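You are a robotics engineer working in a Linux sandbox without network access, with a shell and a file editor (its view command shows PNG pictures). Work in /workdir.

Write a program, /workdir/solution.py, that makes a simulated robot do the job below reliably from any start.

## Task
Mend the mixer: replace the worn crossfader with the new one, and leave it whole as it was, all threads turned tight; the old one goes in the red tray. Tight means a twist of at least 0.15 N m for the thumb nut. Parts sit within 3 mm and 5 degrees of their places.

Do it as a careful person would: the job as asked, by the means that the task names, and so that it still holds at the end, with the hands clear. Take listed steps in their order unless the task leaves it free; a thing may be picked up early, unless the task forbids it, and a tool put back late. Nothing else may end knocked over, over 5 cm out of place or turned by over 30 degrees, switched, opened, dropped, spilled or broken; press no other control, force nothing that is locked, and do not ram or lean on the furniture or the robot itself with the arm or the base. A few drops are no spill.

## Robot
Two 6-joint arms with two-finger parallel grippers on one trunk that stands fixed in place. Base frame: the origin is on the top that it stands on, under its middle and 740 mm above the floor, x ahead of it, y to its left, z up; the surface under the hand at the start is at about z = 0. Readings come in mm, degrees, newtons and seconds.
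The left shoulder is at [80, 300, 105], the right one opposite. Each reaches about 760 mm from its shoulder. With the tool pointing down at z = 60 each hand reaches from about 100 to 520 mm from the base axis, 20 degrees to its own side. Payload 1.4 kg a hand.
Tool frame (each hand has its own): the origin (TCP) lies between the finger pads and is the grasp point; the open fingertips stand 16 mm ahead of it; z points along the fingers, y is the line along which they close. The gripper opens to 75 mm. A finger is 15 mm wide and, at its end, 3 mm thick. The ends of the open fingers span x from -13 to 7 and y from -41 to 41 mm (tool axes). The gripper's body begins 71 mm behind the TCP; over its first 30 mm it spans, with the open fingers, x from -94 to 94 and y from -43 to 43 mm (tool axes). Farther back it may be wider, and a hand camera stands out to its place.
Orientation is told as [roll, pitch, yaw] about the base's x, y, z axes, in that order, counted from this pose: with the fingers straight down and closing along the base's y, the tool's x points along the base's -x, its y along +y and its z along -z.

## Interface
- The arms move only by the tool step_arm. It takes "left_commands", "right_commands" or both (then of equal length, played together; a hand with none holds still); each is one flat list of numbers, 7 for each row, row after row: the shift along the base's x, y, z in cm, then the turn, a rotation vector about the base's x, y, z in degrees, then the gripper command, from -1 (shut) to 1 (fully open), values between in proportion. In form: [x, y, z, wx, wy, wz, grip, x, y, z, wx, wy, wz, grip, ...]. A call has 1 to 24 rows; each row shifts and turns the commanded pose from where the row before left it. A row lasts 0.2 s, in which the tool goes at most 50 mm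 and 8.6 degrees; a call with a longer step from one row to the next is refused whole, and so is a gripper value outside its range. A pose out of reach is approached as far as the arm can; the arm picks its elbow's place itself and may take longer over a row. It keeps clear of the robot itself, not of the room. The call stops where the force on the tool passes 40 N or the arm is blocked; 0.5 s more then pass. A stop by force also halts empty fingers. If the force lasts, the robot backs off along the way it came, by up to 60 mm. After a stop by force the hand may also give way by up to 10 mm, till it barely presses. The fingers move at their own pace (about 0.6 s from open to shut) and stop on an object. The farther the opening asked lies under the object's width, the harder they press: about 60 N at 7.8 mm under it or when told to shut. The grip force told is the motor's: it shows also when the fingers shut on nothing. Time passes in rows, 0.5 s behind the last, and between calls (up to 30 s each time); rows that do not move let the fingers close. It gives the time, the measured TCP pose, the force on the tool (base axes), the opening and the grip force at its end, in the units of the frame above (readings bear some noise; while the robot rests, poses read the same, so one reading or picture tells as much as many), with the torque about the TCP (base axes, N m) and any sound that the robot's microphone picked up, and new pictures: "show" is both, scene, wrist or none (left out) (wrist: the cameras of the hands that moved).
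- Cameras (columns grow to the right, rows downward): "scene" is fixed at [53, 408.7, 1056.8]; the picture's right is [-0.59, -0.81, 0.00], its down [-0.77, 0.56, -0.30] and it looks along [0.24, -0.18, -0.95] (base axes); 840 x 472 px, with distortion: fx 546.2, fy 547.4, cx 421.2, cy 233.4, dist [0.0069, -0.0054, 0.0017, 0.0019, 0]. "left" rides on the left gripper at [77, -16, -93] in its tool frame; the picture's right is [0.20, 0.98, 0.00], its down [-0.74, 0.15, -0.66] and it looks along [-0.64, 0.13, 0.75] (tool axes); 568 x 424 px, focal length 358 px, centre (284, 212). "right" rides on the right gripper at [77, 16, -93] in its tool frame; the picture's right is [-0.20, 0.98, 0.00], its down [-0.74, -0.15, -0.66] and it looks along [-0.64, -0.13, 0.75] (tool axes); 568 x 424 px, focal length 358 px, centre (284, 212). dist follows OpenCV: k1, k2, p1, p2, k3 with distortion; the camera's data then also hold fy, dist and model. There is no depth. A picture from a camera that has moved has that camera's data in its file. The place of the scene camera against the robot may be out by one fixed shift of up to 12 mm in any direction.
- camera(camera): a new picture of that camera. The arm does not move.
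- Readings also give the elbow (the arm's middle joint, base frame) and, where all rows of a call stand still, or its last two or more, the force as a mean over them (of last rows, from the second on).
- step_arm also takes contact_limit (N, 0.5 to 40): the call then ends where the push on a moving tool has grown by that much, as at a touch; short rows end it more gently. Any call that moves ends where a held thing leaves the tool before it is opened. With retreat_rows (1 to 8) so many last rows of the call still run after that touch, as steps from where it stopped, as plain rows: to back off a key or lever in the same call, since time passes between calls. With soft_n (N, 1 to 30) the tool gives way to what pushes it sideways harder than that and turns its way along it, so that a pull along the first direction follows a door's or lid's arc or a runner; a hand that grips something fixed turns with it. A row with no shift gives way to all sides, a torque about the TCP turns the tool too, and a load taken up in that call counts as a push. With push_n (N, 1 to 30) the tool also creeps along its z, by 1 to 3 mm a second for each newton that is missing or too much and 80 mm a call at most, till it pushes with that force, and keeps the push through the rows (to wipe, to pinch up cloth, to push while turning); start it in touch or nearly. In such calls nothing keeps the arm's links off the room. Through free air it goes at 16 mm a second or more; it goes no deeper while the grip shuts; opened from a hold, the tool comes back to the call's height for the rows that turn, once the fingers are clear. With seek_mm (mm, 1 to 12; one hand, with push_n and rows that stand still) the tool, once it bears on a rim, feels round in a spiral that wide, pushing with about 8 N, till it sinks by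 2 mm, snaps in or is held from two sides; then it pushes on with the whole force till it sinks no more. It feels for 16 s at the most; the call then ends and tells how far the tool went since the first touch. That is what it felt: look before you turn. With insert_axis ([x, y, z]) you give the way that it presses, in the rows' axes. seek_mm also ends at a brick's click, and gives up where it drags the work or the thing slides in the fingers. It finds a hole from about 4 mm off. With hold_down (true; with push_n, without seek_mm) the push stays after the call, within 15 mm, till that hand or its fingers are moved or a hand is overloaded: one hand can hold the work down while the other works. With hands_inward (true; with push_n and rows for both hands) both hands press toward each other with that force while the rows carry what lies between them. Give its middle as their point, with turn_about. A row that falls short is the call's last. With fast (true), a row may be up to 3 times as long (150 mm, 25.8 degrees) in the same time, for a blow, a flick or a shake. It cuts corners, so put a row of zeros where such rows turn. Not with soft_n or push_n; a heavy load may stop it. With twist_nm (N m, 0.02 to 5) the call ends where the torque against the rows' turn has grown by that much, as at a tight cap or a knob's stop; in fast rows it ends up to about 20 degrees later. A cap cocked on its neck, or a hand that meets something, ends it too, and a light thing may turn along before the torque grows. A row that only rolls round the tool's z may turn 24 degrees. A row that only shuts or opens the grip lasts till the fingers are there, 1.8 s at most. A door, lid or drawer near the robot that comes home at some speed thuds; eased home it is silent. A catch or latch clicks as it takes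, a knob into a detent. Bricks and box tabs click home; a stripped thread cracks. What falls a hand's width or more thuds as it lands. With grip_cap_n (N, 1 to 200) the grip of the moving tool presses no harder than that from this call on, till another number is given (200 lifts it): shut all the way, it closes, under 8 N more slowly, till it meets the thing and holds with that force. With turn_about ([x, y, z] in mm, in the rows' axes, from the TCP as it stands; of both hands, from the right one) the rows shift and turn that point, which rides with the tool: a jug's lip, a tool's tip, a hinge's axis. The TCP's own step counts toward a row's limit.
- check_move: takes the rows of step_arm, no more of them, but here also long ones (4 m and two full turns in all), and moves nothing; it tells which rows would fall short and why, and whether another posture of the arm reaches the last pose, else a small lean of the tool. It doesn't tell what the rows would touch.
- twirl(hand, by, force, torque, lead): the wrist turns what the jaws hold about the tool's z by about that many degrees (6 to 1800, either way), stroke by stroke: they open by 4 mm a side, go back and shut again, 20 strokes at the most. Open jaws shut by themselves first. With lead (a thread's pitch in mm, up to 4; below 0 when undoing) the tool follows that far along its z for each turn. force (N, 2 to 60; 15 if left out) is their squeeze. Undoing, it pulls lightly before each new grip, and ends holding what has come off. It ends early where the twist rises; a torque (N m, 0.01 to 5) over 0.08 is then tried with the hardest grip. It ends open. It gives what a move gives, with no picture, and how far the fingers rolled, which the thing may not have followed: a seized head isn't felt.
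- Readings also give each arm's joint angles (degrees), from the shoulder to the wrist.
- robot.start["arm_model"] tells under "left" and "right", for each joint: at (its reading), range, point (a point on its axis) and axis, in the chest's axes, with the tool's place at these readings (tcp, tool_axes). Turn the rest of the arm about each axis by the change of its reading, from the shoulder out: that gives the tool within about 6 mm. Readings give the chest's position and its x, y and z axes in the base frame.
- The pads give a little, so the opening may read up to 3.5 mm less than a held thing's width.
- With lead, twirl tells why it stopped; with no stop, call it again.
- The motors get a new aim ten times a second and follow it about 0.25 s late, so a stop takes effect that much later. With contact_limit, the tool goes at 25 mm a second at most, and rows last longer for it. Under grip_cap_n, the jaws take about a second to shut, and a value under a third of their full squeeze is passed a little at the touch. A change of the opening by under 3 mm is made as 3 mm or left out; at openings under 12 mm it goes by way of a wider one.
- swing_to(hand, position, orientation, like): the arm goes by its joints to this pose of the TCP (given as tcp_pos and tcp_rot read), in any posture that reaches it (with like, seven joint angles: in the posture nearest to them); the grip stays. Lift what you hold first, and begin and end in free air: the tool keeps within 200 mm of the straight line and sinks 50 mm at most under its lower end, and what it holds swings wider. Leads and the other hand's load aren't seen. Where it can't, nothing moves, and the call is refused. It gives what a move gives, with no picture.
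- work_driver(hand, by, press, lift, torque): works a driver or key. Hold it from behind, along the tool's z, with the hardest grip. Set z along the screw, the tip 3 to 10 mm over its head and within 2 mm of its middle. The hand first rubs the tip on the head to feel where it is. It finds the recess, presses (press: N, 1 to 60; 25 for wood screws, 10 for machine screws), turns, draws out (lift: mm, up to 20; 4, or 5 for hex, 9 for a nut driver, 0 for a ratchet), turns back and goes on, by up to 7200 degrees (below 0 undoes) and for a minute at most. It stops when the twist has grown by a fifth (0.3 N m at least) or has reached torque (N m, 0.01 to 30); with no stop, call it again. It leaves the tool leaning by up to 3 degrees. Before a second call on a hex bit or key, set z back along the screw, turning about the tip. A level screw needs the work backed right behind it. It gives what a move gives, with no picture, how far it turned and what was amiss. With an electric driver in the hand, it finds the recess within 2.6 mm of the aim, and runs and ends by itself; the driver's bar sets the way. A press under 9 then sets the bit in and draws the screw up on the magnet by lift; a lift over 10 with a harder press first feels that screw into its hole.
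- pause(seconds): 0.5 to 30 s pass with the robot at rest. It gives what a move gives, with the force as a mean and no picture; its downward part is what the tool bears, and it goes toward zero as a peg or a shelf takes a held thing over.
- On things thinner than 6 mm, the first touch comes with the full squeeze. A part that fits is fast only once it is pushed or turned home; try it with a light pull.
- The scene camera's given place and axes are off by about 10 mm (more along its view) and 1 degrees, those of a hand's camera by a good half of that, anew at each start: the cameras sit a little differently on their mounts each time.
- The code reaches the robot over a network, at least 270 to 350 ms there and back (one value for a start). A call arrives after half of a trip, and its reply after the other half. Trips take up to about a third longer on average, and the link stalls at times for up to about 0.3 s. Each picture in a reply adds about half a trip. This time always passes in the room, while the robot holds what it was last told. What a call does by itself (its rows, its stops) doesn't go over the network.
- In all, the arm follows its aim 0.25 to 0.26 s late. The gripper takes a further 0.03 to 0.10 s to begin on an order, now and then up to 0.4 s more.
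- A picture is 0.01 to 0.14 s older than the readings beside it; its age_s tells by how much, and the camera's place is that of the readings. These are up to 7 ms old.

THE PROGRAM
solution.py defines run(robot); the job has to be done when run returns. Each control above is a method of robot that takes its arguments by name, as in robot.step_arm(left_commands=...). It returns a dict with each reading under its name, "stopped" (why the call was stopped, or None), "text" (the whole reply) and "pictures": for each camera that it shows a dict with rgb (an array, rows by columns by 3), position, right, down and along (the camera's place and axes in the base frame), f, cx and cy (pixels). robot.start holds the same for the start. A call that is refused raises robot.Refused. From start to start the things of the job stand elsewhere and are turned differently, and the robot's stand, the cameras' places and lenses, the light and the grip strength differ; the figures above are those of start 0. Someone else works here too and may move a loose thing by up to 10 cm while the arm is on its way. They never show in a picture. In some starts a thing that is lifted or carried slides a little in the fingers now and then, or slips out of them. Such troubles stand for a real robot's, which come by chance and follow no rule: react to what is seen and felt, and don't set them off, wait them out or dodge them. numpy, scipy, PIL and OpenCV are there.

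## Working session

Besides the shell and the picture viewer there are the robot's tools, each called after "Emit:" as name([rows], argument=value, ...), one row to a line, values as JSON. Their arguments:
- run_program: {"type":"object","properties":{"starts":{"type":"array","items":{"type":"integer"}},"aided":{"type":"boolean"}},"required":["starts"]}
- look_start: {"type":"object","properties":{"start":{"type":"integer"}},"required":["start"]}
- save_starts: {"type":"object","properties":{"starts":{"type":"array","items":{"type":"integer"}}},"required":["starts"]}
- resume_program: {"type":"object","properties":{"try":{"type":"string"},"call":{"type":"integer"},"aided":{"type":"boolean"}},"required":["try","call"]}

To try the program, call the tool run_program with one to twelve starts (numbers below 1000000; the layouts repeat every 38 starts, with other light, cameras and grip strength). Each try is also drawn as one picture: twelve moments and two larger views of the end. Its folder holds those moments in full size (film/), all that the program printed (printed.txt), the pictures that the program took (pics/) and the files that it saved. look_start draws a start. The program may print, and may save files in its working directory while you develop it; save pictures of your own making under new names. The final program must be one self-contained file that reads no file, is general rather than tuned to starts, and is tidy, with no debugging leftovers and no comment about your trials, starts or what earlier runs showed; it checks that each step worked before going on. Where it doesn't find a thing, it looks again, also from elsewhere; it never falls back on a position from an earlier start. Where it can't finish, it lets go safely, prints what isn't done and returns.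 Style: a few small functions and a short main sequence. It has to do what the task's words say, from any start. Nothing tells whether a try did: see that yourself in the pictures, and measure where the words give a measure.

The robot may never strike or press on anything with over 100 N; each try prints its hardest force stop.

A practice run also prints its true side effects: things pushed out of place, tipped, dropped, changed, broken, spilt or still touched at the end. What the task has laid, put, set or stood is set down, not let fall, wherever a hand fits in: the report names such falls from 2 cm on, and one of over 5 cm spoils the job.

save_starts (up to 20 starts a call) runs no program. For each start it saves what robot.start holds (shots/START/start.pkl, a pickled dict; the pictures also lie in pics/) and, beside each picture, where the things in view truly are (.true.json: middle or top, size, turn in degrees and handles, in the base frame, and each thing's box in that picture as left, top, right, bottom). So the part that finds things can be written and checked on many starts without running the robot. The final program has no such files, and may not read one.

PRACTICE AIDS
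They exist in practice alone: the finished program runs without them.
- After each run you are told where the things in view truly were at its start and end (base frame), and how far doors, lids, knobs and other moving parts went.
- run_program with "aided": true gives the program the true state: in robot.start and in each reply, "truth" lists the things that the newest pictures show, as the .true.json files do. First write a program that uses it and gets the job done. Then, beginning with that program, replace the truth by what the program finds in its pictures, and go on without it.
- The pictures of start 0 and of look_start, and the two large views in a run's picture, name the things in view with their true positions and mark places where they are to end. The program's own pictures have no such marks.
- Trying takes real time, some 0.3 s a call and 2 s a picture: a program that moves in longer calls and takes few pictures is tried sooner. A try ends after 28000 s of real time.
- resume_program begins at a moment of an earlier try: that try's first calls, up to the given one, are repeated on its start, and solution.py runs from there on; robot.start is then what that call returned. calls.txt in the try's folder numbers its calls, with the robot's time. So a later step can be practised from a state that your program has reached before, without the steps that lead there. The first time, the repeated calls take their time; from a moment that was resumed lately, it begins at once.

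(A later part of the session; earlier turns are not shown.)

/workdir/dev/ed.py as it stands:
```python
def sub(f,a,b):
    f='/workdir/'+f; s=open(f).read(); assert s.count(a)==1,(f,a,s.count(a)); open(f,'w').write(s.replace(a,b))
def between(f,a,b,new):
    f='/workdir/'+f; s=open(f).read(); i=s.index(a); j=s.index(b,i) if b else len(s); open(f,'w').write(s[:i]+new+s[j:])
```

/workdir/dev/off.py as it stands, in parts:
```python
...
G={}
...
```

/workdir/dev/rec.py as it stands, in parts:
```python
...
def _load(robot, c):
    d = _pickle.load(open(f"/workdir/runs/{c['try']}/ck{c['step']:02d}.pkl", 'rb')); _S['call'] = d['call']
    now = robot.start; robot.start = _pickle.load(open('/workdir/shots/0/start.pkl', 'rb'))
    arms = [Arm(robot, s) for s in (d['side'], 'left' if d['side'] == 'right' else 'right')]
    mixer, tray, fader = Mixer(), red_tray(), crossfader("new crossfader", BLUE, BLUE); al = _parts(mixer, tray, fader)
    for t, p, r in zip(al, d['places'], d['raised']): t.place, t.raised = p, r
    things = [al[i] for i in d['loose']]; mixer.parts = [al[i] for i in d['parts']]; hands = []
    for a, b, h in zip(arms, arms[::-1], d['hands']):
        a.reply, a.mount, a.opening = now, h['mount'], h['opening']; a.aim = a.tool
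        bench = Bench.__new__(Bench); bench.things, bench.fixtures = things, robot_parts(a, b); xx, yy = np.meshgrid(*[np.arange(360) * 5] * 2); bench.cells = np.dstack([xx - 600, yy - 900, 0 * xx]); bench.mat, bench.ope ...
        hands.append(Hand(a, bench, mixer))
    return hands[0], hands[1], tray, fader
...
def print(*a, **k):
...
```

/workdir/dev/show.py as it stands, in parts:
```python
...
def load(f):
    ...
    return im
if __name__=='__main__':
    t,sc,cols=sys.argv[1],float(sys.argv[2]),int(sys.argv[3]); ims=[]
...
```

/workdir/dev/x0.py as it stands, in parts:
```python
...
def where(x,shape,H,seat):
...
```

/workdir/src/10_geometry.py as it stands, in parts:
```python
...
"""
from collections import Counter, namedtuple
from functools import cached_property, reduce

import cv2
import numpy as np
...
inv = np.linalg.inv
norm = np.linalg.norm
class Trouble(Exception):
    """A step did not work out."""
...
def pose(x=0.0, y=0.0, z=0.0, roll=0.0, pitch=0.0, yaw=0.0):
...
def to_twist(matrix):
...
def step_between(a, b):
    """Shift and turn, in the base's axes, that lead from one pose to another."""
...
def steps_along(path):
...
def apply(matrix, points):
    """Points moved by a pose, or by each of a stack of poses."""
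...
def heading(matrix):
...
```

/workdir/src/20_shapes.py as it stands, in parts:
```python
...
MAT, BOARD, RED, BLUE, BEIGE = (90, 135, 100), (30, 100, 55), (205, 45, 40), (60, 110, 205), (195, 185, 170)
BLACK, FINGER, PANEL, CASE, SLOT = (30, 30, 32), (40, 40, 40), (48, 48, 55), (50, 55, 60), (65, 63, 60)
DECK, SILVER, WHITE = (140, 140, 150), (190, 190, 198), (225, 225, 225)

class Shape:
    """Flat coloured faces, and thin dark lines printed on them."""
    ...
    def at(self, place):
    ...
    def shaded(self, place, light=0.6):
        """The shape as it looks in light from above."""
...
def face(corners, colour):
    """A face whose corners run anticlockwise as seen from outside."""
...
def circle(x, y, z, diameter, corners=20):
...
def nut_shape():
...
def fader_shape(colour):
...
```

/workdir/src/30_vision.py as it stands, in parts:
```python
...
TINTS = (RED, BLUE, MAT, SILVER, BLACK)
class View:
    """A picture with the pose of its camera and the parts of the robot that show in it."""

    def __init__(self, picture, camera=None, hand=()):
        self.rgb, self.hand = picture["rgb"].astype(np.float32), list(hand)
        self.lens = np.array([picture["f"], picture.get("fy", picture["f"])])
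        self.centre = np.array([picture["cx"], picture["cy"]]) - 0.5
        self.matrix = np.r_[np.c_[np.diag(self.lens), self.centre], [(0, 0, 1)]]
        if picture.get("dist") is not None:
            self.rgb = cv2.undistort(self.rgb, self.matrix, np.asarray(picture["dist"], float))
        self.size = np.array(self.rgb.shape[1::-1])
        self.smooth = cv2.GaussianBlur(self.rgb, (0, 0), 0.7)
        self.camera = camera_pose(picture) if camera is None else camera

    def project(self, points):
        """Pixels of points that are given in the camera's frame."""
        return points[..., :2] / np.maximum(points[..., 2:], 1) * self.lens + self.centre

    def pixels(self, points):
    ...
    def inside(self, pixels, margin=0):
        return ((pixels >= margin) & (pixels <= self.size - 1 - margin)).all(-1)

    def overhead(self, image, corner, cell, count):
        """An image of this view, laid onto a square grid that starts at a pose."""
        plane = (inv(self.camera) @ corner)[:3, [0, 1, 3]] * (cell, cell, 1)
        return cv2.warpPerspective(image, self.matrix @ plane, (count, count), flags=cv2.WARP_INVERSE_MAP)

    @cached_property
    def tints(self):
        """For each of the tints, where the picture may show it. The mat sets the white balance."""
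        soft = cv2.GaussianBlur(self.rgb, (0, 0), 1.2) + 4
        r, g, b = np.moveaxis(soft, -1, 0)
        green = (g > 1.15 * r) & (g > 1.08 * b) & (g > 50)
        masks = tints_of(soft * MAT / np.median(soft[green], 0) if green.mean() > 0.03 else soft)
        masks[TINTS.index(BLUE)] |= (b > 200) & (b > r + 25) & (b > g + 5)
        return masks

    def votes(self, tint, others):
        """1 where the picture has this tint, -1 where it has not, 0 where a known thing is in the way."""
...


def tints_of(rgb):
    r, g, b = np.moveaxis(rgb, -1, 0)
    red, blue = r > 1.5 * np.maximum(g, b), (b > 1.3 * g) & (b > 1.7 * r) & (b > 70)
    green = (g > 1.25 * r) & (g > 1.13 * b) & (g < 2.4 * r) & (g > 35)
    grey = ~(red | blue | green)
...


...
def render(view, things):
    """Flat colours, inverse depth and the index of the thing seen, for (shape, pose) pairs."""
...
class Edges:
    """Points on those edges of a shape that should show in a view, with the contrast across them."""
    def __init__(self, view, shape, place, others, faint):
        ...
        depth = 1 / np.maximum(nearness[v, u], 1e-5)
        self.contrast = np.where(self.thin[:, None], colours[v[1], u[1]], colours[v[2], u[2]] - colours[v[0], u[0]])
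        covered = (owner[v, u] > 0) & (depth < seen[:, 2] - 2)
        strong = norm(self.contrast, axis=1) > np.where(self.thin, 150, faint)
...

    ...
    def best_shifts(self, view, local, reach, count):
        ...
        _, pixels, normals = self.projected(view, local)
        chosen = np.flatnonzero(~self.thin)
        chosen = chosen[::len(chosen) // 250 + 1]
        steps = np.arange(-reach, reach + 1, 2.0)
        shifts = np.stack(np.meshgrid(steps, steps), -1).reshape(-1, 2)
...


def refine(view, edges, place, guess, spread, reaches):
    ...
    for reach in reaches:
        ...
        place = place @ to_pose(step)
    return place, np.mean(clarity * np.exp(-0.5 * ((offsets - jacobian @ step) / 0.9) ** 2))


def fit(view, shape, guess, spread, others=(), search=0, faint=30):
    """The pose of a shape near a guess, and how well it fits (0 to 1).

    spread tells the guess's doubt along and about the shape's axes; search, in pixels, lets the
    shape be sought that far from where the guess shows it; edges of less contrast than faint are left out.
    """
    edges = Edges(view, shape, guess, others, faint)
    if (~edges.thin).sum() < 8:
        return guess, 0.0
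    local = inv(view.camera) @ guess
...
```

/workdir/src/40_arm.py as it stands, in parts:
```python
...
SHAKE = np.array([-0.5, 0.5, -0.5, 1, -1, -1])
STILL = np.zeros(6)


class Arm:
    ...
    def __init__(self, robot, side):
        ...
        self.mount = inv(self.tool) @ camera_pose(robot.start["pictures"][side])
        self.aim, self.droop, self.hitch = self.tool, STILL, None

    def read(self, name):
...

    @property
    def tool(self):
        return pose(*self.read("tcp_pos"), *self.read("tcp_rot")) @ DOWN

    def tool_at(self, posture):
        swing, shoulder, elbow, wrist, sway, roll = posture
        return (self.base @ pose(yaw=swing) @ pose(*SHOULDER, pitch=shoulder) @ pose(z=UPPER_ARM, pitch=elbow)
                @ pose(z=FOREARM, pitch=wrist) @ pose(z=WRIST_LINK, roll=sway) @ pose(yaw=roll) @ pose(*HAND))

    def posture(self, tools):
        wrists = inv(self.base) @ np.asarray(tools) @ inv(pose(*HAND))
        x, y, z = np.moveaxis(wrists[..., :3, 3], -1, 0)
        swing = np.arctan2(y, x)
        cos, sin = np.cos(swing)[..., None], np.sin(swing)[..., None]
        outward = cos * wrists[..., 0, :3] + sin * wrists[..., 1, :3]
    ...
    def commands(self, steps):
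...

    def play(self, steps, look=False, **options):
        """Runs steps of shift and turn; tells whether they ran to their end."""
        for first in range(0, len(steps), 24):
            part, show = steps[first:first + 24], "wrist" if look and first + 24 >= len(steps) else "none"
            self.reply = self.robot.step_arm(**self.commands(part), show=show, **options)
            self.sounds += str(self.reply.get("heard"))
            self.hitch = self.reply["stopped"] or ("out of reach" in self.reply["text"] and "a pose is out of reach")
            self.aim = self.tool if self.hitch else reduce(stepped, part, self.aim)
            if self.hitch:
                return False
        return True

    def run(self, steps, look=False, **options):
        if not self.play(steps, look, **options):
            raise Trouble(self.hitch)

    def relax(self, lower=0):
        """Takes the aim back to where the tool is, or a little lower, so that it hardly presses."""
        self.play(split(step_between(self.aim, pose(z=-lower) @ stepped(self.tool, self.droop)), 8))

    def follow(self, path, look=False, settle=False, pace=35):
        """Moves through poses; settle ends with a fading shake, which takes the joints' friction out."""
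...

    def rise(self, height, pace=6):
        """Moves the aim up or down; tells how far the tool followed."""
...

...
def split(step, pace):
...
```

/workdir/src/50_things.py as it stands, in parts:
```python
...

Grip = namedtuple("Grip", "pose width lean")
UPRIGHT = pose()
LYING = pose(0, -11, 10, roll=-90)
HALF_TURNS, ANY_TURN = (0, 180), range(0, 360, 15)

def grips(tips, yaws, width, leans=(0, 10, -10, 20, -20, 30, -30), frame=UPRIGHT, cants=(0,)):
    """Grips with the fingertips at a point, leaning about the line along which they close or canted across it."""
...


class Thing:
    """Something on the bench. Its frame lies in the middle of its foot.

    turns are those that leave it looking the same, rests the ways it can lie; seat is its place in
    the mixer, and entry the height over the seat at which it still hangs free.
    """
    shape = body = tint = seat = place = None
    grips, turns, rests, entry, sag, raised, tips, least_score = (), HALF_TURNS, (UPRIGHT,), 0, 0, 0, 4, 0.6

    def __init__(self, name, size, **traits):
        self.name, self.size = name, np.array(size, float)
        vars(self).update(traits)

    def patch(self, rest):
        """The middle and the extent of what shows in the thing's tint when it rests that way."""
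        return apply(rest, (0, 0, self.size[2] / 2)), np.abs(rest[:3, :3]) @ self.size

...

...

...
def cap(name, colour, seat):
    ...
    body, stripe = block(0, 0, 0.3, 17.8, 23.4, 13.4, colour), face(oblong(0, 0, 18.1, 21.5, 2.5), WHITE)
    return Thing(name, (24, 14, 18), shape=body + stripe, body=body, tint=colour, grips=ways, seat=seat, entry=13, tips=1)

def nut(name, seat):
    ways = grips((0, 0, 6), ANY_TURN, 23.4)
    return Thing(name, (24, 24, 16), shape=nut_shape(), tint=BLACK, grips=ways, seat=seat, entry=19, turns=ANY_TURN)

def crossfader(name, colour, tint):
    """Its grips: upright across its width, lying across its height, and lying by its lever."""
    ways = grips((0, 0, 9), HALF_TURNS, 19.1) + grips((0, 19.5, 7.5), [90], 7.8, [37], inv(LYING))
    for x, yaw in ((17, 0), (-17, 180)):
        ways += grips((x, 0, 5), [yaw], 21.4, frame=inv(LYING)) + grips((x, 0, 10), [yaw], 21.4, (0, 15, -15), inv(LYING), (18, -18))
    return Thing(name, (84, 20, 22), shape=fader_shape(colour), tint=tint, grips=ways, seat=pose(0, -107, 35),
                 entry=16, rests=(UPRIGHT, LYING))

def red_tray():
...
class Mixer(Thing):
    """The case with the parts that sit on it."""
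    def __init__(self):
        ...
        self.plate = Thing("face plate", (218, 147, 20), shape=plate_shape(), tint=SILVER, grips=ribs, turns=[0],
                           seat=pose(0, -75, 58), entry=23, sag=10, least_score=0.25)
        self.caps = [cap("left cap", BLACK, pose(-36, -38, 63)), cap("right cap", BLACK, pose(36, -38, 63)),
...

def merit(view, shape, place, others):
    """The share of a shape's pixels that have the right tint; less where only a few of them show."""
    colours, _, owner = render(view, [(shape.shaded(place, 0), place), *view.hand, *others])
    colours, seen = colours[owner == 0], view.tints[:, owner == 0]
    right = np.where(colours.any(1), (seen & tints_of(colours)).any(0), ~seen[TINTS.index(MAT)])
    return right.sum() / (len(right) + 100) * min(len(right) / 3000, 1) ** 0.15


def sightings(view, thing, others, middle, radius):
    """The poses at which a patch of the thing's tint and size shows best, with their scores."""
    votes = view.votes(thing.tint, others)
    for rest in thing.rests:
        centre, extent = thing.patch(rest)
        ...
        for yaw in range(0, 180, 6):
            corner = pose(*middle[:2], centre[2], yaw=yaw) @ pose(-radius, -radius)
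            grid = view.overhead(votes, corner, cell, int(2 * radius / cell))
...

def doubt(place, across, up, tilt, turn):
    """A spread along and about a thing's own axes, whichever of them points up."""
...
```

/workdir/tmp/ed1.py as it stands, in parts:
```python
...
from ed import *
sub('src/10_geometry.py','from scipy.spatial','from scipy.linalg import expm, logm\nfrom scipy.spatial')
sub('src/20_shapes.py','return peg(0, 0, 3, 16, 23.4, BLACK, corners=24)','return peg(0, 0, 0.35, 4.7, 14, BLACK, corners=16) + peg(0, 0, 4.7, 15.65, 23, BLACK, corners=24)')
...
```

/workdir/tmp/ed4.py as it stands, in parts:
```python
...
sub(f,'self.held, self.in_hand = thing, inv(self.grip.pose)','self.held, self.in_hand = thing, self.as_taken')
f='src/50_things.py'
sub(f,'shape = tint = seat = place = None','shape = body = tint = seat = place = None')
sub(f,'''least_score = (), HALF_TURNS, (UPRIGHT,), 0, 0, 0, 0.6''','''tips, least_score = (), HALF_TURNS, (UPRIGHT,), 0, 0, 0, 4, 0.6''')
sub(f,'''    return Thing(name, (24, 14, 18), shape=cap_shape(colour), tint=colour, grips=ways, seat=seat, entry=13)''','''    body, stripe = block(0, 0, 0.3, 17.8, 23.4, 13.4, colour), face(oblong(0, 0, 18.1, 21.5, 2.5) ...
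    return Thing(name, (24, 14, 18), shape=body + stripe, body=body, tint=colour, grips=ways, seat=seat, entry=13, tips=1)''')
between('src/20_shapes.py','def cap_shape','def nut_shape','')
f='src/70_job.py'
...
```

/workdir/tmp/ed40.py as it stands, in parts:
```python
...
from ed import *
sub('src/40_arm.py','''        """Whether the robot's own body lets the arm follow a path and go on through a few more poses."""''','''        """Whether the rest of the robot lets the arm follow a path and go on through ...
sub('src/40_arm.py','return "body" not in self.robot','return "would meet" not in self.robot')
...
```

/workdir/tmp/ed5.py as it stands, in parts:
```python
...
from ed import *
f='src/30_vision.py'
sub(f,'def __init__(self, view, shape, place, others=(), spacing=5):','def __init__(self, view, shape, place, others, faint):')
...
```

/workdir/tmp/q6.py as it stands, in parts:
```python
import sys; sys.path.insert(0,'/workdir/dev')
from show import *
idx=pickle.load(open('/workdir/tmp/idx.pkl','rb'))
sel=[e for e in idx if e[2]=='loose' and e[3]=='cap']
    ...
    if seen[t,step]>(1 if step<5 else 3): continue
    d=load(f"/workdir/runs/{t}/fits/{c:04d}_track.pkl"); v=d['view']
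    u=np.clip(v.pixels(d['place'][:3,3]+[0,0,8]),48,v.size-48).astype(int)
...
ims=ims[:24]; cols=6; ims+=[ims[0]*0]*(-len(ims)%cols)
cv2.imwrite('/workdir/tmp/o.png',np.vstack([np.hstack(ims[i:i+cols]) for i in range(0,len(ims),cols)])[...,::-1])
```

```bash
cd /workdir && cp -r src tmp/src_ctx6 && cat > tmp/ed41.py <<'EOF'
import sys; sys.path.insert(0,'/workdir/dev')
from ed import *
sub('src/10_geometry.py','from collections import Counter, namedtuple\n','from collections import Counter, namedtuple\nfrom copy import copy\nfrom dataclasses import dataclass\n')
V='src/30_vision.py'
sub(V,'''    @cached_property
    def tints(self):''','''    @cached_property
    def hues(self):
        """This view without its brightness, and so without shadows."""
        view, lit = copy(self), self.rgb + 4
        view.rgb = view.smooth = cv2.GaussianBlur(400 * lit / lit.sum(-1, keepdims=True), (0, 0), 1.2)
        return view

    @cached_property
    def tints(self):''')
sub(V,'(b > 1.7 * r) & (b > 70)','(b > 1.7 * r) & (b > 42)')
sub(V,'''        chosen = np.flatnonzero(~self.thin)
        chosen = chosen[::len(chosen) // 250 + 1]
''','''        chosen = np.arange(0, len(pixels), len(pixels) // 250 + 1)
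''')
sub(V,'''shape be sought that far from where the guess shows it; edges of less contrast than faint are left out.
    """
    edges = Edges(view, shape, guess, others, faint)
    if (~edges.thin).sum() < 8:''','''shape be sought that far from where the guess shows it; edges of less contrast than faint are left out.
    Printed lines only count at the end, because one scale mark looks like the next.
    """
    edges = Edges(view, Shape(shape.faces), guess, others, faint)
    if len(edges.points) < 8:''')

A='src/40_arm.py'
sub(A,'self.aim, self.droop, self.hitch = self.tool, STILL, None','self.aim, self.droop, self.residue, self.hitch = self.tool, STILL, STILL, None')
between(A,'    def play(self','    def run(self','''    def play(self, steps, look=False, **options):
        """Runs steps of shift and turn; tells whether they ran to their end.

        Rows count in tenths of a mm and of a degree, so what rounding leaves over is carried on.
        """
        sums = self.residue + np.cumsum(steps, 0)
        steps, self.residue = np.diff(sums.round(1), axis=0, prepend=0), sums[-1] - sums[-1].round(1)
        for first in range(0, len(steps), 24):
            part, show = steps[first:first + 24], "wrist" if look and first + 24 >= len(steps) else "none"
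            try:
                self.reply = self.robot.step_arm(**self.commands(part), show=show, **options)
            except self.robot.Refused as refusal:
                raise Trouble(f"a move was refused ({refusal})")
            self.sounds += str(self.reply.get("heard"))
            self.hitch = self.reply["stopped"] or ("out of reach" in self.reply["text"] and FELL_SHORT)
            self.aim = self.tool if self.hitch else reduce(stepped, part, self.aim)
            if self.hitch:
                return False
        return True

''')
sub(A,'STILL = np.zeros(6)\n','STILL = np.zeros(6)\nFELL_SHORT = "a pose is out of reach"\n')
between(A,'    def follow(self','    def rise(self','''    def aims(self, postures):
        return [self.tool_at(posture) for posture in np.clip(postures, self.limits[0] + 0.5, self.limits[1] - 0.5)]

    def follow(self, path, look=False, settle=False, pace=35):
        """Moves through poses; settle ends with a fading shake, which takes the joints' friction out."""
        postures = self.posture(path) + self.posture(self.aim) - self.posture(self.tool)
        steps = [row for step in steps_along([self.aim, *self.aims(postures)]) for row in split(step, pace)]
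        if settle:
            shares = np.r_[0, np.linspace(1, 0, 9) * (-1) ** np.arange(9)]
            steps += steps_along(self.aims(postures[-1] + np.outer(shares, SHAKE)))
        self.run(steps + [STILL] * look, look)
        if settle:
            self.droop = step_between(self.tool, self.aim)

''')

T='src/50_things.py'
sub(T,'Grip = namedtuple("Grip", "pose width lean")\n','')
sub(T,'''def grips(tips''','''@dataclass
class Grip:
    """A pose of the hand on a thing. Its cost grows when it has failed."""
    pose: np.ndarray
    width: float
    lean: float
    cost: float = 0


def grips(tips''')
between(T,'    turns are those that','    def __init__(self, name','''    turns are those that leave it looking the same, rests the ways it can lie; seat is its place in
    the mixer, and entry the height over the seat at which it still hangs free. body is its look in
    the fingers' shadow, top the one face that does not mirror the mat, and slip how far it may be
    off in a grip, along and about the tool's axes.
    """
    shape = body = top = tint = seat = place = None
    grips, turns, rests, entry, sag, raised, least_score = (), HALF_TURNS, (UPRIGHT,), 0, 0, 0, 0.6
    slip = (2, 0.1, 0.5, 0.05, 1, 0.05)

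''')
sub(T,'''    def patch(self, rest):
        """The middle and the extent of what shows in the thing's tint when it rests that way."""
''','''    @property
    def small(self):
        """Whether the thing is too small for one picture to tell its distance and its tilt."""
        return self.size.max() < 40

    @property
    def level(self):
        return apply(self.place, self.points)[:, 2].min()

    def patch(self, rest):
        """The middle and the extent of what shows in the thing's tint when it rests that way."""
        if self.top:
            return np.array([0, 0, self.size[2]]), self.size * 0.8
''')
sub(T,'seat=seat, entry=13, tips=1)','seat=seat, entry=13)')
sub(T,'''    ways = grips((0, 0, 6), ANY_TURN, 23.4)
    return Thing(name, (24, 24, 16), shape=nut_shape(), tint=BLACK,''','''    ways, top = grips((0, 0, 6), ANY_TURN, 23.4), face(circle(0, 0, 15.65, 23, 24), GREY)
    return Thing(name, (24, 24, 16), shape=nut_shape(), top=top, tint=BLACK,''')
sub('src/20_shapes.py','DECK, SILVER, WHITE = (140, 140, 150),','GREY, DECK, SILVER, WHITE = (111, 95, 119), (140, 140, 150),')
sub(T,'entry=16, rests=(UPRIGHT, LYING))','entry=16, rests=(UPRIGHT, LYING), slip=(2, 0.1, 2, 0.05, 2, 0.05))')
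sub(T,'entry=23, sag=10, least_score=0.25)','entry=23, sag=10, least_score=0.25, slip=(2, 0.5, 2, 1.5, 4, 1))')
between(T,'def merit(','def sightings','''def merit(view, shape, place, others):
    """How well a shape's pixels have the right tints, each tint counting for itself; less where few of them show."""
    colours, _, owner = render(view, [(shape.shaded(place, 0), place), *view.hand, *others])
    colours, (red, blue, green, light, dark) = colours[owner == 0], view.tints[:, owner == 0]
    wanted = np.r_[tints_of(colours) & colours.any(1), [~colours.any(1)]]
    right = [red, blue, green, np.maximum(light, 0.6 * dark), np.maximum(dark, 0.4 * light), ~green]
    counts = wanted.sum(1)
    shares = (wanted * right).sum(1) / np.sqrt(counts + 20)
    return shares.sum() / (counts / np.sqrt(counts + 20) + 0.1).sum() * min(len(colours) / 3000, 1) ** 0.15


''')
sub(T,"corner = pose(*middle[:2], centre[2], yaw=yaw)","corner = pose(*middle[:2], middle[2] + centre[2], yaw=yaw)")
between(T,'def doubt(',None,'''def measure(view, thing, guess, doubt, others, search, centre=UPRIGHT):
    """The pose of a thing near a guess, and how sure it is (0 to 1).

    doubt tells how far the guess may be off at a centre on the thing: across, up, in tilt and in turn.
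    """
    across, up, tilt, turn = (doubt[0], 0.1, 0.1, doubt[3]) if thing.small else doubt
    guess, shape = guess @ centre, thing.shape.at(inv(centre))
    upright = np.abs(guess[2, :3])
    spread = np.r_[across + (up - across) * upright, tilt + (turn - tilt) * upright]
    looks = [(view, shape)] + ([(view.hues, thing.top)] if thing.top else [])
    place, quality = max((fit(*look, guess, spread, view.hand + others, search) for look in looks), key=lambda trial: trial[1])
    return place @ inv(centre), quality * merit(view, shape, place, others)


def find(views, thing, others=()):
    """The pose at which a thing is most surely seen in these views, or None. Its last place counts more."""
    others, middle, radius, trials = list(others), (250, 0, 0), 600, []
    if thing.place is not None:
        middle, radius = np.r_[thing.place[:2, 3], thing.level], 130 + thing.size.max() / 2
        trials = [(1.3, thing.place, view) for view in views]
    found = [(score, place, view) for view in views for score, place in sightings(view, thing, others, middle, radius)]
    trials += [(1, place, view) for _, place, view in sorted(found, key=lambda entry: -entry[0])[:40]]
    best = (0, None)
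    for weight, place, view in trials:
        place, score = measure(view, thing, place, (20, 7, 1.5, 7), others, 24)
        if score > 0.15:
            place, score = measure(view, thing, place, (20, 7, 1.5, 7), others, 8)
        if score > 0.3:
            best = max(best, (weight * score, place), key=lambda trial: trial[0])
    return best[1]
''')
EOF
python3 tmp/ed41.py && cat > dev/refind.py <<'EOF'
import sys; sys.path.insert(0,'/workdir/dev')
from off import *
def load_find(f):
    d=pickle.load(open(f,'rb')); sh=lambda l:[(Shape(*o),p) for o,p in l]
    d['views']=[View(dict(rgb=cv2.imdecode(v['rgb'],1),f=v['lens'][0],fy=v['lens'][1],cx=v['centre'][0]+.5,cy=v['centre'][1]+.5),v['camera'],sh(v['hand'])) for v in d['views']]
    m=Mixer(); al={t.name:t for t in [m,red_tray(),crossfader('new crossfader',BLUE,BLUE),*m.parts]}
    if d['name']=='mixer': m.parts=[al[n] for n in d['parts']]
    d['thing']=al[d['name']]; d['thing'].place=d['old']; d['others']=sh(d['others']); return d
_m0=G['measure']
def explain(d,top=16):
    out=[]
    def m(view,thing,guess,doubt,others,search,*a):
        p,s=_m0(view,thing,guess,doubt,others,search,*a)
        out.append(f"{chr(10)+'  v'+str(d['views'].index(view))+' '+str(guess[:3,3].round())+' %.0f'%heading(guess) if search>10 else ''} -> {p[:3,3].round()} {heading(p):.0f} up{p[2,2]:.0f} s{s:.2f}"); return p,s
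    G['measure']=m; r=find(d['views'],d['thing'],d['others']); G['measure']=_m0
    print(''.join(out[:top])); return r
if __name__=='__main__':
    ims=[]
    for a in sys.argv[1:]:
        t,c=a.split(':')
        for f in glob.glob(f'/workdir/runs/{t}/finds/{int(c):04d}*'):
            d=load_find(f); print(f,'old',None if d['old'] is None else (d['old'][:3,3],round(heading(d['old'])))); r=explain(d)
            v=d['views'][-1]; im=np.clip(255*(v.rgb/255)**.7,0,255).astype(np.uint8)
            if r is not None:
                for u in v.pixels(apply(r,Edges(v,d['thing'].shape,r,v.hand+d['others'],30).points)): cv2.circle(im,tuple(u.round().astype(int).tolist()),1,(255,255,0),-1)
            ims.append(cv2.resize(np.hstack([im,np.array(TINTS)[v.tints.argmax(0)].astype(np.uint8)]),(852,318),interpolation=cv2.INTER_AREA))
    cv2.imwrite('/workdir/tmp/o.png',np.vstack(ims)[...,::-1])
EOF
cat > tmp/q7.py <<'EOF'
import sys; sys.path.insert(0,'/workdir/dev')
from refind import *
from multiprocessing import Pool
cv2.setNumThreads(1)
def one(f):
    d=load_find(f); t0=time.time(); best=[0]
    def m(*a):
        p,s=_m(*a); best[0]=max(best[0],s); return p,s
    G['measure']=m; r=find(d['views'],d['thing'],d['others']); return f,d['result'],r,d['old'],best[0],time.time()-t0
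_m=G['measure']
fs=[f for t in sys.argv[1:] for f in sorted(glob.glob(f'/workdir/runs/{t}/finds/*'))]
with Pool(2) as P: R=P.map(one,fs,1)
import collections; S=collections.defaultdict(list)
for f,a,b,old,s,dt in R:
    tag=f.split('/')[-3][4:]+':'+f.split('/')[-1][:-4]; S[tag.split('_')[-1].replace('left-','').replace('right-','')].append(s)
    if a is None or b is None: print(tag,'was',None if a is None else a[:3,3].round(),'now',None if b is None else b[:3,3].round(),'old',None if old is None else old[:3,3].round(),'%.2f'%s)
    else:
        tw=step_between(a,b)
        if norm(tw[:3])>5 or (norm(tw[3:])>6 and 'nut' not in tag and abs(abs(tw[5])-180)>6) or (abs(tw[5])>90 and abs(b[2,2])<.5): print(tag,'diff',tw.round(),'%.2f'%s)
for k,v in S.items(): print(k,len(v),np.percentile(v,[0,10,50,100]))
print('time',max(r[-1] for r in R))
EOF
python3 tmp/q7.py '028_*'
```

```text
start0:0016_new-crossfader diff [ 3.  7.  1.  1. -1.  0.] 0.53
start0:0043_new-crossfader was None now None old [269. 434.   8.] 0.24
start0:0396_left-nut was None now [257. 438.  -3.] old [259. 439.  -2.] 0.31
start0:0404_left-nut was None now [258. 437.  -3.] old [260. 439.  -3.] 0.32
start0:0412_left-nut was None now [259. 440.  -4.] old [260. 439.  -4.] 0.32
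start0:0415_left-nut diff [  3.   2.  -4.   0.  -1. 114.] 0.46
start0:0419_left-nut diff [ -1.  -4.   5.   0.  -0. 150.] 0.38
start1:0016_new-crossfader diff [-2.  8.  5.  1.  1.  0.] 0.54
start1:0320_red-tray diff [-7.  4. -1.  2. -1.  0.] 0.93
start1:0334_new-crossfader was None now None old [267. 389.   5.] 0.03
start1:0340_new-crossfader was None now [226. 348.  -0.] old [229. 347.   2.] 0.67
start1:0390_face-plate was None now [441. 622.  10.] old [440. 621.  10.] 0.80
start1:0419_left-nut diff [  2.   4.  10.  -0.   0. -33.] 0.44
start12:0045_new-crossfader was None now None old [228. 433.   8.] 0.30
start12:0428_left-nut was None now None old [460. 525.  -2.] 0.29
start24:0039_new-crossfader was None now None old [ 499. -399.    9.] 0.00
start24:0369_face-plate diff [ 4.  4.  4. -7.  6.  0.] 0.81
start31:0016_red-tray diff [  2. -25.  -8.  -5.  -2.   1.] 0.85
start31:0081_new-crossfader was None now [308. 268.  14.] old [310. 270.  11.] 0.34
start31:0090_new-crossfader diff [   6.  -22.    2.    1.    0. -179.] 0.48
start37:0016_new-crossfader diff [-11.  -2.   3.   2.   1.  -1.] 0.49
start37:0355_red-tray diff [-8.  3. -1. -1.  1. -0.] 0.88
mixer 12 [0.55 0.58 0.66 0.74]
new-crossfader 35 [0.   0.32 0.49 0.74]
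red-tray 12 [0.79 0.81 0.86 0.93]
face-plate 5 [0.79 0.79 0.81 0.85]
nut 11 [0.29 0.31 0.33 0.46]
cap 2 [0.48 0.49 0.55 0.62]
red-cap 1 [0.7 0.7 0.7 0.7]
time 8.475017786026001
```

```bash
cd /workdir && cat > tmp/ed42.py <<'EOF'
import sys; sys.path.insert(0,'/workdir/dev')
from ed import *
between('src/50_things.py','    looks = [(view, shape)]','def find(','''    trials = []
    for image, look in [(view, shape)] + ([(view.hues, thing.top)] if thing.top else []):
        place, quality = fit(image, look, guess, spread, view.hand + others, search)
        trials.append((place @ inv(centre), quality * merit(view, look, place, others)))
    return max(trials, key=lambda trial: trial[1])


''')
EOF
python3 tmp/ed42.py; python3 dev/refind.py 028_start12:428 028_start0:396 >tmp/a.txt; cut -c1-150 tmp/a.txt; python3 dev/refind.py 028_start0:43 028_start12:45 028_start31:81 028_start1:334| cut -c1-150
```

```text
/workdir/runs/028_start12/finds/0428_left-nut.pkl old (array([459.87, 525.47,  -2.26]), 135)

  v0 [460. 525.  -2.] 135 -> [460. 525.  -2.] 135 up1 s0.32 -> [460. 525.  -2.] 135 up1 s0.32
  v0 [462. 525.  -2.] 90 -> [460. 525.  -2.] 90 up1 s0.33 -> [460. 525.  -2.] 90 up1 s0.33
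  v0 [462. 525.  -2.] 0 -> [460. 525.  -2.] -0 up1 s0.33 -> [460. 525.  -2.] -0 up1 s0.33
  v0 [410. 517.  -2.] 54 -> [408. 524.  -2.] 54 up1 s0.02
  v0 [326. 656.  -2.] 0 -> [333. 676.  -2.] -0 up1 s0.21 -> [332. 677.  -2.] -0 up1 s0.21
/workdir/runs/028_start0/finds/0396_left-nut.pkl old (array([258.61, 438.83,  -2.48]), -150)

  v0 [259. 439.  -2.] -150 -> [258. 438.  -2.] -150 up1 s0.26 -> [258. 438.  -2.] -150 up1 s0.26
  v0 [260. 457.  -3.] 114 -> [257. 438.  -3.] 114 up1 s0.30 -> [257. 438.  -3.] 114 up1 s0.30
  v0 [260. 457.  -3.] 24 -> [258. 438.  -3.] 24 up1 s0.30 -> [258. 438.  -3.] 24 up1 s0.30
  v0 [289. 622.  -3.] 126 -> [290. 628.  -3.] 126 up1 s0.09
  v0 [288. 621.  -3.] 36 -> [289. 628.  -3.] 36 up1 s0.11
/workdir/runs/028_start0/finds/0043_new-crossfader.pkl old (array([269.39, 433.74,   8.36]), 60)

  v0 [269. 434.   8.] 60 -> [267. 431.  13.] 60 up-0 s0.24 -> [267. 431.  13.] 60 up-0 s0.23
  v0 [261. 448.  -2.] 60 -> [256. 435.   2.] 60 up1 s0.13
  v0 [271. 442.   8.] 60 -> [267. 431.  12.] 60 up0 s0.23 -> [267. 431.  13.] 60 up-0 s0.24
  v0 [252. 453.   8.] -120 -> [247. 445.  10.] -120 up-0 s0.19 -> [247. 444.  11.] -120 up-0 s0.24
/workdir/runs/028_start12/finds/0045_new-crossfader.pkl old (array([227.95, 432.9 ,   8.33]), 45)

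  v0 [228. 433.   8.] 45 -> [226. 432.  11.] 45 up-0 s0.27 -> [226. 432.  11.] 45 up-0 s0.27
  v0 [221. 447.  -2.] 48 -> [219. 445.  -7.] 45 up1 s0.24 -> [217. 443.  -4.] 45 up1 s0.26
  v0 [230. 441.   8.] 48 -> [226. 432.  11.] 45 up0 s0.27 -> [226. 432.  11.] 45 up0 s0.27
  v0 [214. 456.   8.] -132 -> [210. 451.   8.] -135 up-0 s0.28 -> [209. 451.   9.] -135 up-0 s0.30
/workdir/runs/028_start31/finds/0081_new-crossfader.pkl old (array([310.45, 269.7 ,  11.12]), 15)

  v0 [310. 270.  11.] 15 -> [308. 268.  14.] 15 up-0 s0.34 -> [308. 268.  14.] 15 up0 s0.33
  v0 [320. 287.  -0.] 12 -> [325. 286.  -2.] 12 up1 s0.11
  v0 [324. 278.  10.] 12 -> [326. 275.   3.] 15 up-0 s0.28 -> [326. 275.   2.] 15 up-0 s0.29
  v0 [319. 299.  10.] -168 -> [305. 291.  13.] -165 up0 s0.20 -> [316. 295.   4.] -165 up0 s0.20
/workdir/runs/028_start1/finds/0334_new-crossfader.pkl old (array([266.6 , 388.83,   4.57]), -122)

  v0 [267. 389.   5.] -122 -> [256. 398.  -1.] -122 up1 s0.03
```

View /workdir/tmp/o.png

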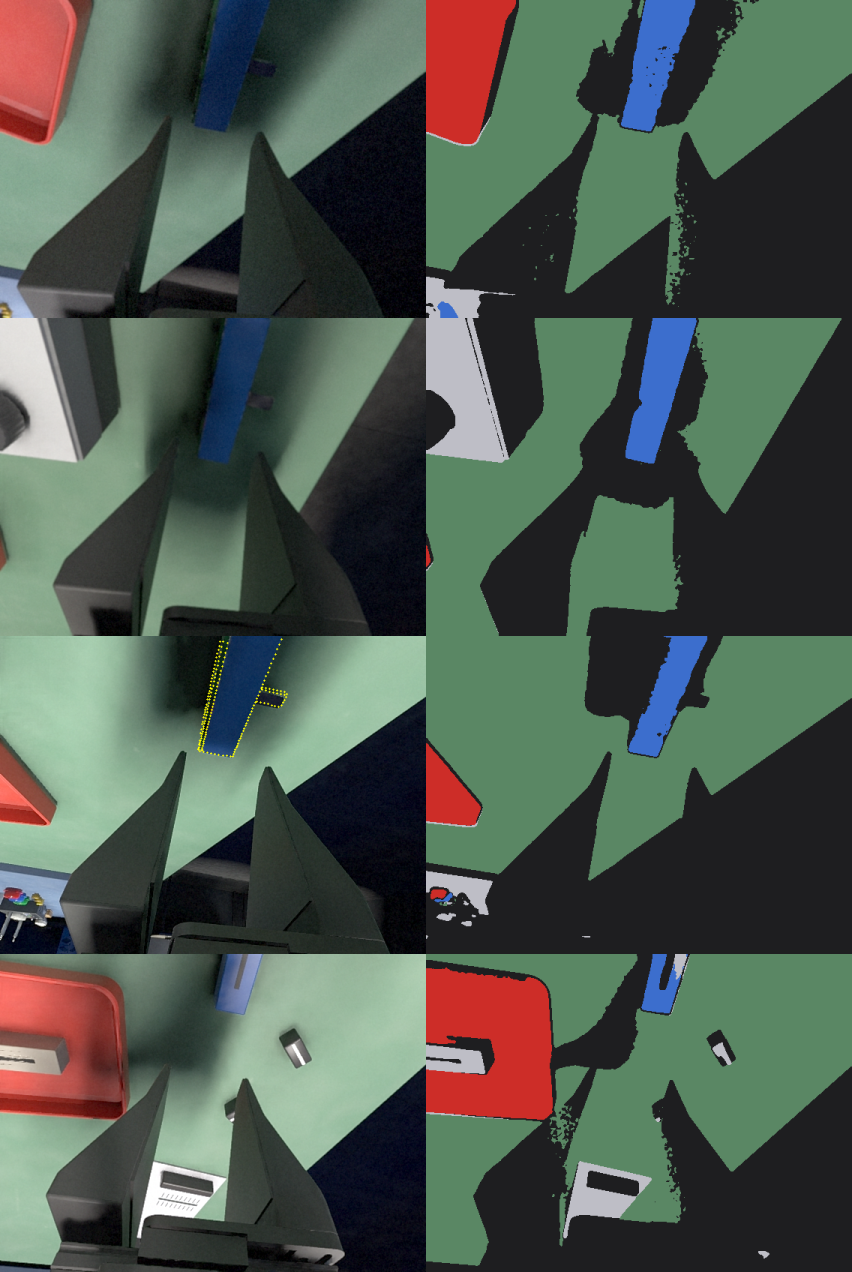

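```bash
cd /workdir && cat > tmp/ed43.py <<'EOF'
import sys; sys.path.insert(0,'/workdir/dev')
from ed import *
V='src/30_vision.py'; T='src/50_things.py'
sub(V,'''        view, lit = copy(self), self.rgb + 4
        view.rgb = view.smooth = cv2.GaussianBlur(400 * lit / lit.sum(-1, keepdims=True), (0, 0), 1.2)
        return view
''','''        view = copy(self)
        view.tone = lambda rgb: 400 * (rgb + 4) / (rgb + 4).sum(-1, keepdims=True)
        view.rgb = view.smooth = cv2.GaussianBlur(view.tone(self.rgb), (0, 0), 1.2)
        return view
''')
sub(V,'''    def project(self, points):''','''    def tone(self, rgb):
        """Colours as this view shows them."""
        return rgb

    def project(self, points):''')
sub(V,'''        self.contrast = np.where(self.thin[:, None], colours[v[1], u[1]], colours[v[2], u[2]] - colours[v[0], u[0]])
''','''        before, on, after = view.tone(colours[v, u])
        self.contrast = np.where(self.thin[:, None], on, after - before)
''')
s=open(T).read().replace('thing.top','thing.hued').replace('body = top = tint','body = hued = tint').replace('top=top','hued=top'); open(T,'w').write(s)
sub(T,'''        if self.top:
            return np.array([0, 0, self.size[2]]), self.size * 0.8
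''','''        if self.hued and self.small:
            return np.array([0, 0, self.size[2]]), self.size * 0.8
''')
sub(T,"top the one face that does not mirror the mat, and slip","hued what stands out from the mat by its hue, and slip")
sub(T,"shape=fader_shape(colour), tint=tint,","shape=shape, hued=shape, tint=tint,")
sub(T,'''    ways = grips((0, 0, 9), HALF_TURNS, 19.1) +''','''    shape = fader_shape(colour)
    ways = grips((0, 0, 9), HALF_TURNS, 19.1) +''')
EOF
python3 tmp/ed43.py; cat > tmp/q8.py <<'EOF'
import sys; sys.path.insert(0,'/workdir/dev')
from show import *
idx=pickle.load(open('/workdir/tmp/idx.pkl','rb')); name=sys.argv[1]
th=Mixer().nuts[0] if name=='nut' else crossfader('new',BLUE,BLUE)
sel=[e for e in idx if e[2]=='loose' and e[3]==name and e[0][:3]=='028']
ims=[]; R=[]; seen={}
for t,c,kind,name,step in sel:
    d=load(f"/workdir/runs/{t}/fits/{c:04d}_track.pkl"); v=d['view']; v.hand=d['others'][:1]
    sp=np.array([4,4,.1,.1,.1,2]) if name=='nut' else d['spread']
    p0,q0=fit(v,th.shape,d['guess'],sp,d['others'],20); p,q=fit(v.hues,th.hued,d['guess'],sp,d['others'],20)
    R.append([q0,merit(v,th.shape,p0,d['others'][1:]),q,merit(v,th.hued,p,d['others'][1:]),*np.abs(to_twist(inv(p0)@p))])
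    seen[t,step]=seen.get((t,step),0)+1
    if seen[t,step]>1: continue
    u=np.clip(v.pixels(p[:3,3]+[0,0,8]),48,v.size-48).astype(int); im=cv2.resize(np.clip((v.hues.rgb-133)*3+128,0,255).astype(np.uint8),None,fx=2,fy=2)
    for w in v.pixels(apply(p,Edges(v.hues,th.hued,p,d['others'],30).points)): cv2.circle(im,tuple((w*2+.5).round().astype(int).tolist()),1,(255,255,0),-1)
    im=im[2*u[1]-96:2*u[1]+96,2*u[0]-96:2*u[0]+96].copy()
    cv2.putText(im,f"{t[9:]}:{c} q{q:.2f}",(4,14),0,.5,(255,0,255),1); ims.append(im)
print(np.percentile(R,[0,10,50,90,100],axis=0))
ims=ims[:12]; cols=6; ims+=[ims[0]*0]*(-len(ims)%cols)
cv2.imwrite('/workdir/tmp/o.png',np.vstack([np.hstack(ims[i:i+cols]) for i in range(0,len(ims),cols)])[...,::-1])
EOF
python3 tmp/q8.py 'new crossfader'; python3 tmp/q8.py nut
```

```text
[[0.01 0.   0.   0.   0.01 0.01 0.   0.04 0.   0.01]
 [0.31 0.68 0.35 0.66 0.05 0.15 0.12 0.12 0.05 0.07]
 [0.51 0.75 0.55 0.71 0.3  0.98 0.45 0.64 0.19 0.26]
 [0.66 0.87 0.64 0.87 1.82 3.33 1.2  2.37 0.73 1.03]
 [0.81 0.9  0.77 0.9  8.17 8.22 7.15 4.38 1.87 2.26]]
[[0.17 0.59 0.18 0.78 0.14 0.02 0.   0.   0.   0.  ]
 [0.21 0.75 0.21 0.87 0.47 0.15 0.   0.   0.   0.  ]
 [0.3  0.87 0.29 0.93 1.65 0.58 0.   0.   0.   0.01]
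 [0.54 0.99 0.35 0.97 4.05 1.66 0.   0.   0.   0.03]
 [0.68 0.99 0.44 0.99 4.56 4.14 0.   0.   0.   0.05]]
```

View /workdir/tmp/o.png

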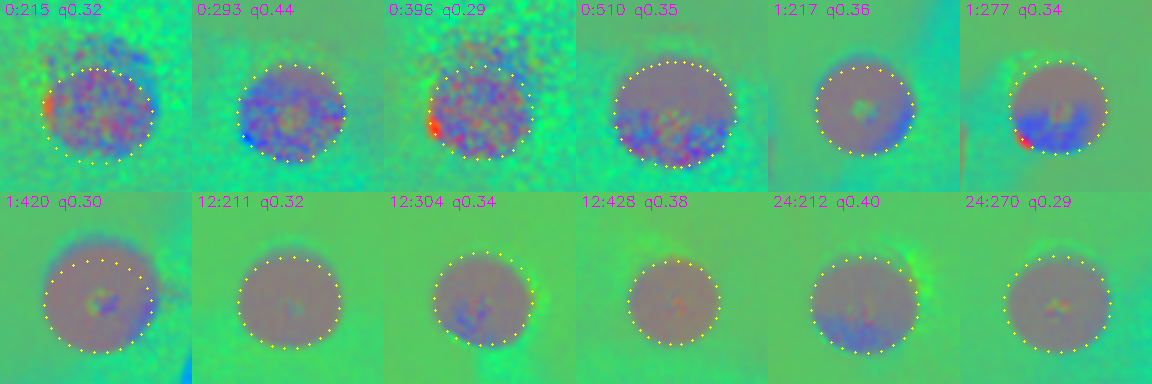

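```bash
cd /workdir && cat > tmp/q9.py <<'EOF'
import sys; sys.path.insert(0,'/workdir/dev')
from show import *
from copy import copy
idx=pickle.load(open('/workdir/tmp/idx.pkl','rb'))
for name in ('nut','new crossfader'):
  th=Mixer().nuts[0] if name=='nut' else crossfader('new',BLUE,BLUE)
  sel=[e for e in idx if e[2]=='loose' and e[3]==name and e[0][:3]=='028']
  D=[load(f"/workdir/runs/{t}/fits/{c:04d}_track.pkl") for t,c,kind,name,step in sel][::1 if name=='nut' else 2]
  for gain,sg in ((400,1.2),(700,1.2),(700,1.8),(1000,1.8),(1000,2.5)):
    R=[];F=[]
    for d in D:
        v=d['view']; v.hand=d['others'][:1]; h=copy(v); h.tone=lambda rgb: gain*(rgb+4)/(rgb+4).sum(-1,keepdims=True); h.rgb=h.smooth=cv2.GaussianBlur(h.tone(v.rgb),(0,0),sg)
        sp=np.array([4,4,.1,.1,.1,2]) if name=='nut' else d['spread']
        p,q=fit(h,th.hued,d['guess'],sp,d['others'],20); R.append(q*merit(v,th.hued,p,d['others'][1:]))
        for dx,dy in ((45,0),(-45,0),(0,45),(0,-45)):
            p,q=fit(h,th.hued,pose(dx,dy)@d['guess'],sp,d['others'],20); F.append(q*merit(v,th.hued,p,d['others'][1:]))
    print(name,gain,sg,'true',np.percentile(R,[0,10,50,90]),'false',np.percentile(F,[50,90,98,100]))
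EOF
python3 tmp/q9.py
```

```text
nut 400 1.2 true [0.17 0.19 0.26 0.32] false [0.   0.01 0.03 0.06]
nut 700 1.2 true [0.22 0.26 0.36 0.44] false [0.   0.04 0.11 0.14]
nut 700 1.8 true [0.22 0.25 0.32 0.39] false [0.   0.01 0.03 0.07]
nut 1000 1.8 true [0.24 0.27 0.37 0.44] false [0.   0.02 0.07 0.12]
nut 1000 2.5 true [0.24 0.27 0.34 0.42] false [0.   0.   0.02 0.05]
new crossfader 400 1.2 true [0.   0.23 0.42 0.54] false [0.   0.07 0.19 0.37]
new crossfader 700 1.2 true [0.   0.28 0.47 0.59] false [0.   0.08 0.21 0.41]
new crossfader 700 1.8 true [0.   0.26 0.46 0.59] false [0.   0.09 0.22 0.38]
new crossfader 1000 1.8 true [0.   0.29 0.48 0.62] false [0.   0.1  0.22 0.41]
new crossfader 1000 2.5 true [0.   0.27 0.45 0.58] false [0.   0.09 0.22 0.39]
```

```bash
cd /workdir && cat > tmp/ed44.py <<'EOF'
import sys; sys.path.insert(0,'/workdir/dev')
from ed import *
V='src/30_vision.py'
sub(V,'''        view.tone = lambda rgb: 400 * (rgb + 4) / (rgb + 4).sum(-1, keepdims=True)
        view.rgb = view.smooth = cv2.GaussianBlur(view.tone(self.rgb), (0, 0), 1.2)
''','''        view.tone, view.blur = lambda rgb: 1000 * (rgb + 4) / (rgb + 4).sum(-1, keepdims=True), 1.8
        view.rgb = view.smooth = cv2.GaussianBlur(view.tone(self.rgb), (0, 0), view.blur)
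''')
sub(V,'''that show in it."""

''','''that show in it."""
    blur = 0.7

''')
sub(V,'cv2.GaussianBlur(self.rgb, (0, 0), 0.7)','cv2.GaussianBlur(self.rgb, (0, 0), self.blur)')
sub(V,'''    return place, np.mean(clarity * np.exp(-0.5 * ((offsets - jacobian @ step) / 0.9) ** 2))''',
'''    return place, np.mean(clarity * np.exp(-0.5 * ((offsets - jacobian @ step) / (0.5 + 0.57 * view.blur)) ** 2))''')
EOF
python3 tmp/ed44.py; python3 tmp/q7.py '028_*' | cut -c1-120
```

```text
start0:0016_new-crossfader diff [-14.   4.   6.  -0.  -1.   0.] 0.53
start0:0043_new-crossfader was None now [267. 432.  11.] old [269. 434.   8.] 0.64
start0:0396_left-nut was None now [258. 437.  -2.] old [259. 439.  -2.] 0.48
start0:0404_left-nut was None now [258. 438.  -3.] old [260. 439.  -3.] 0.56
start0:0412_left-nut was None now [259. 440.  -4.] old [260. 439.  -4.] 0.48
start0:0415_left-nut diff [  2.   2.  -4.   0.  -1. 114.] 0.51
start0:0419_left-nut diff [ -1.  -4.   5.   0.  -0. 150.] 0.55
start1:0016_new-crossfader diff [-2.  8.  5.  1.  1.  0.] 0.54
start1:0320_red-tray diff [-7.  4. -1.  2. -1.  0.] 0.93
start1:0334_new-crossfader was None now None old [267. 389.   5.] 0.05
start1:0340_new-crossfader was None now [227. 347.  -0.] old [229. 347.   2.] 0.74
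start1:0390_face-plate was None now [441. 622.  10.] old [440. 621.  10.] 0.80
start1:0419_left-nut diff [  4.   5.  10.  -0.   0. -33.] 0.53
start12:0025_new-crossfader diff [-0.  1.  5.  0.  0.  0.] 0.58
start12:0045_new-crossfader was None now [226. 433.  10.] old [228. 433.   8.] 0.70
start12:0428_left-nut was None now [460. 525.  -2.] old [460. 525.  -2.] 0.63
start24:0039_new-crossfader was None now None old [ 499. -399.    9.] 0.00
start24:0042_new-crossfader diff [ -7. -11. -11. -72.  56.  -0.] 0.56
start24:0047_new-crossfader diff [ -8.  -8.  -7. -67.  55.   1.] 0.45
start24:0369_face-plate diff [ 4.  4.  4. -7.  6.  0.] 0.81
start31:0016_red-tray diff [  2. -25.  -8.  -5.  -2.   1.] 0.85
start31:0081_new-crossfader was None now [310. 269.  11.] old [310. 270.  11.] 0.58
start31:0090_new-crossfader diff [   6.  -22.    5.    3.    2. -180.] 0.49
start37:0016_new-crossfader diff [-11.  -2.   3.   2.   1.  -1.] 0.49
start37:0355_red-tray diff [-8.  3. -1. -1.  1. -0.] 0.88
mixer 12 [0.55 0.58 0.66 0.74]
new-crossfader 35 [0.   0.47 0.56 0.77]
red-tray 12 [0.79 0.81 0.86 0.93]
face-plate 5 [0.79 0.79 0.81 0.85]
nut 11 [0.39 0.4  0.51 0.63]
cap 2 [0.48 0.49 0.55 0.62]
red-cap 1 [0.7 0.7 0.7 0.7]
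time 9.294280290603638
```

```bash
cd /workdir && python3 dev/refind.py 028_start24:42 028_start24:47 028_start31:90 | cut -c1-130
```

```text
/workdir/runs/028_start24/finds/0042_new-crossfader.pkl old (array([ 498.66, -398.99,    8.52]), 142)

  v0 [ 499. -399.    9.] 142 -> [ 487. -398.    7.] 142 up-0 s0.00
  v0 [ 406. -480.   -2.] 144 -> [ 411. -485.   -3.] 142 up1 s0.52 -> [ 413. -487.   -7.] 142 up1 s0.56
  v0 [ 414. -473.    8.] 138 -> [ 419. -474.    7.] 142 up0 s0.42 -> [ 419. -474.    7.] 142 up0 s0.43
  v0 [ 399. -489.    8.] -42 -> [ 405. -494.    6.] -38 up-0 s0.39 -> [ 405. -495.    5.] -38 up-0 s0.42
/workdir/runs/028_start24/finds/0047_new-crossfader.pkl old (array([ 420.12, -475.74,    3.9 ]), 142)

  v0 [ 420. -476.    4.] 142 -> [ 422. -457.   12.] 141 up-0 s0.15
  v0 [ 433. -477.   -7.] 144 -> [ 433. -479.   -1.] 142 up1 s0.45 -> [ 433. -479.   -0.] 142 up1 s0.44
  v0 [ 441. -470.    3.] 144 -> [ 440. -471.    7.] 141 up0 s0.42 -> [ 440. -471.    7.] 142 up0 s0.42
  v0 [ 428. -488.    3.] -36 -> [ 431. -488.   -9.] -39 up-0 s0.34 -> [ 431. -488.  -10.] -38 up-0 s0.34
/workdir/runs/028_start31/finds/0090_new-crossfader.pkl old (array([311.83, 274.1 ,  11.53]), 14)

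  v0 [312. 274.  12.] 14 -> [304. 275.  10.] 14 up0 s0.49 -> [304. 275.  10.] 14 up0 s0.49
  v0 [300. 285.   0.] 12 -> [301. 285.  -6.] 14 up1 s0.48 -> [301. 286.  -3.] 14 up1 s0.46
  v0 [302. 275.  10.] 12 -> [304. 275.   9.] 14 up0 s0.48 -> [304. 275.   9.] 14 up0 s0.48
  v0 [298. 297.  10.] -168 -> [297. 297.   3.] -166 up-0 s0.46 -> [298. 297.   5.] -166 up-0 s0.47
```

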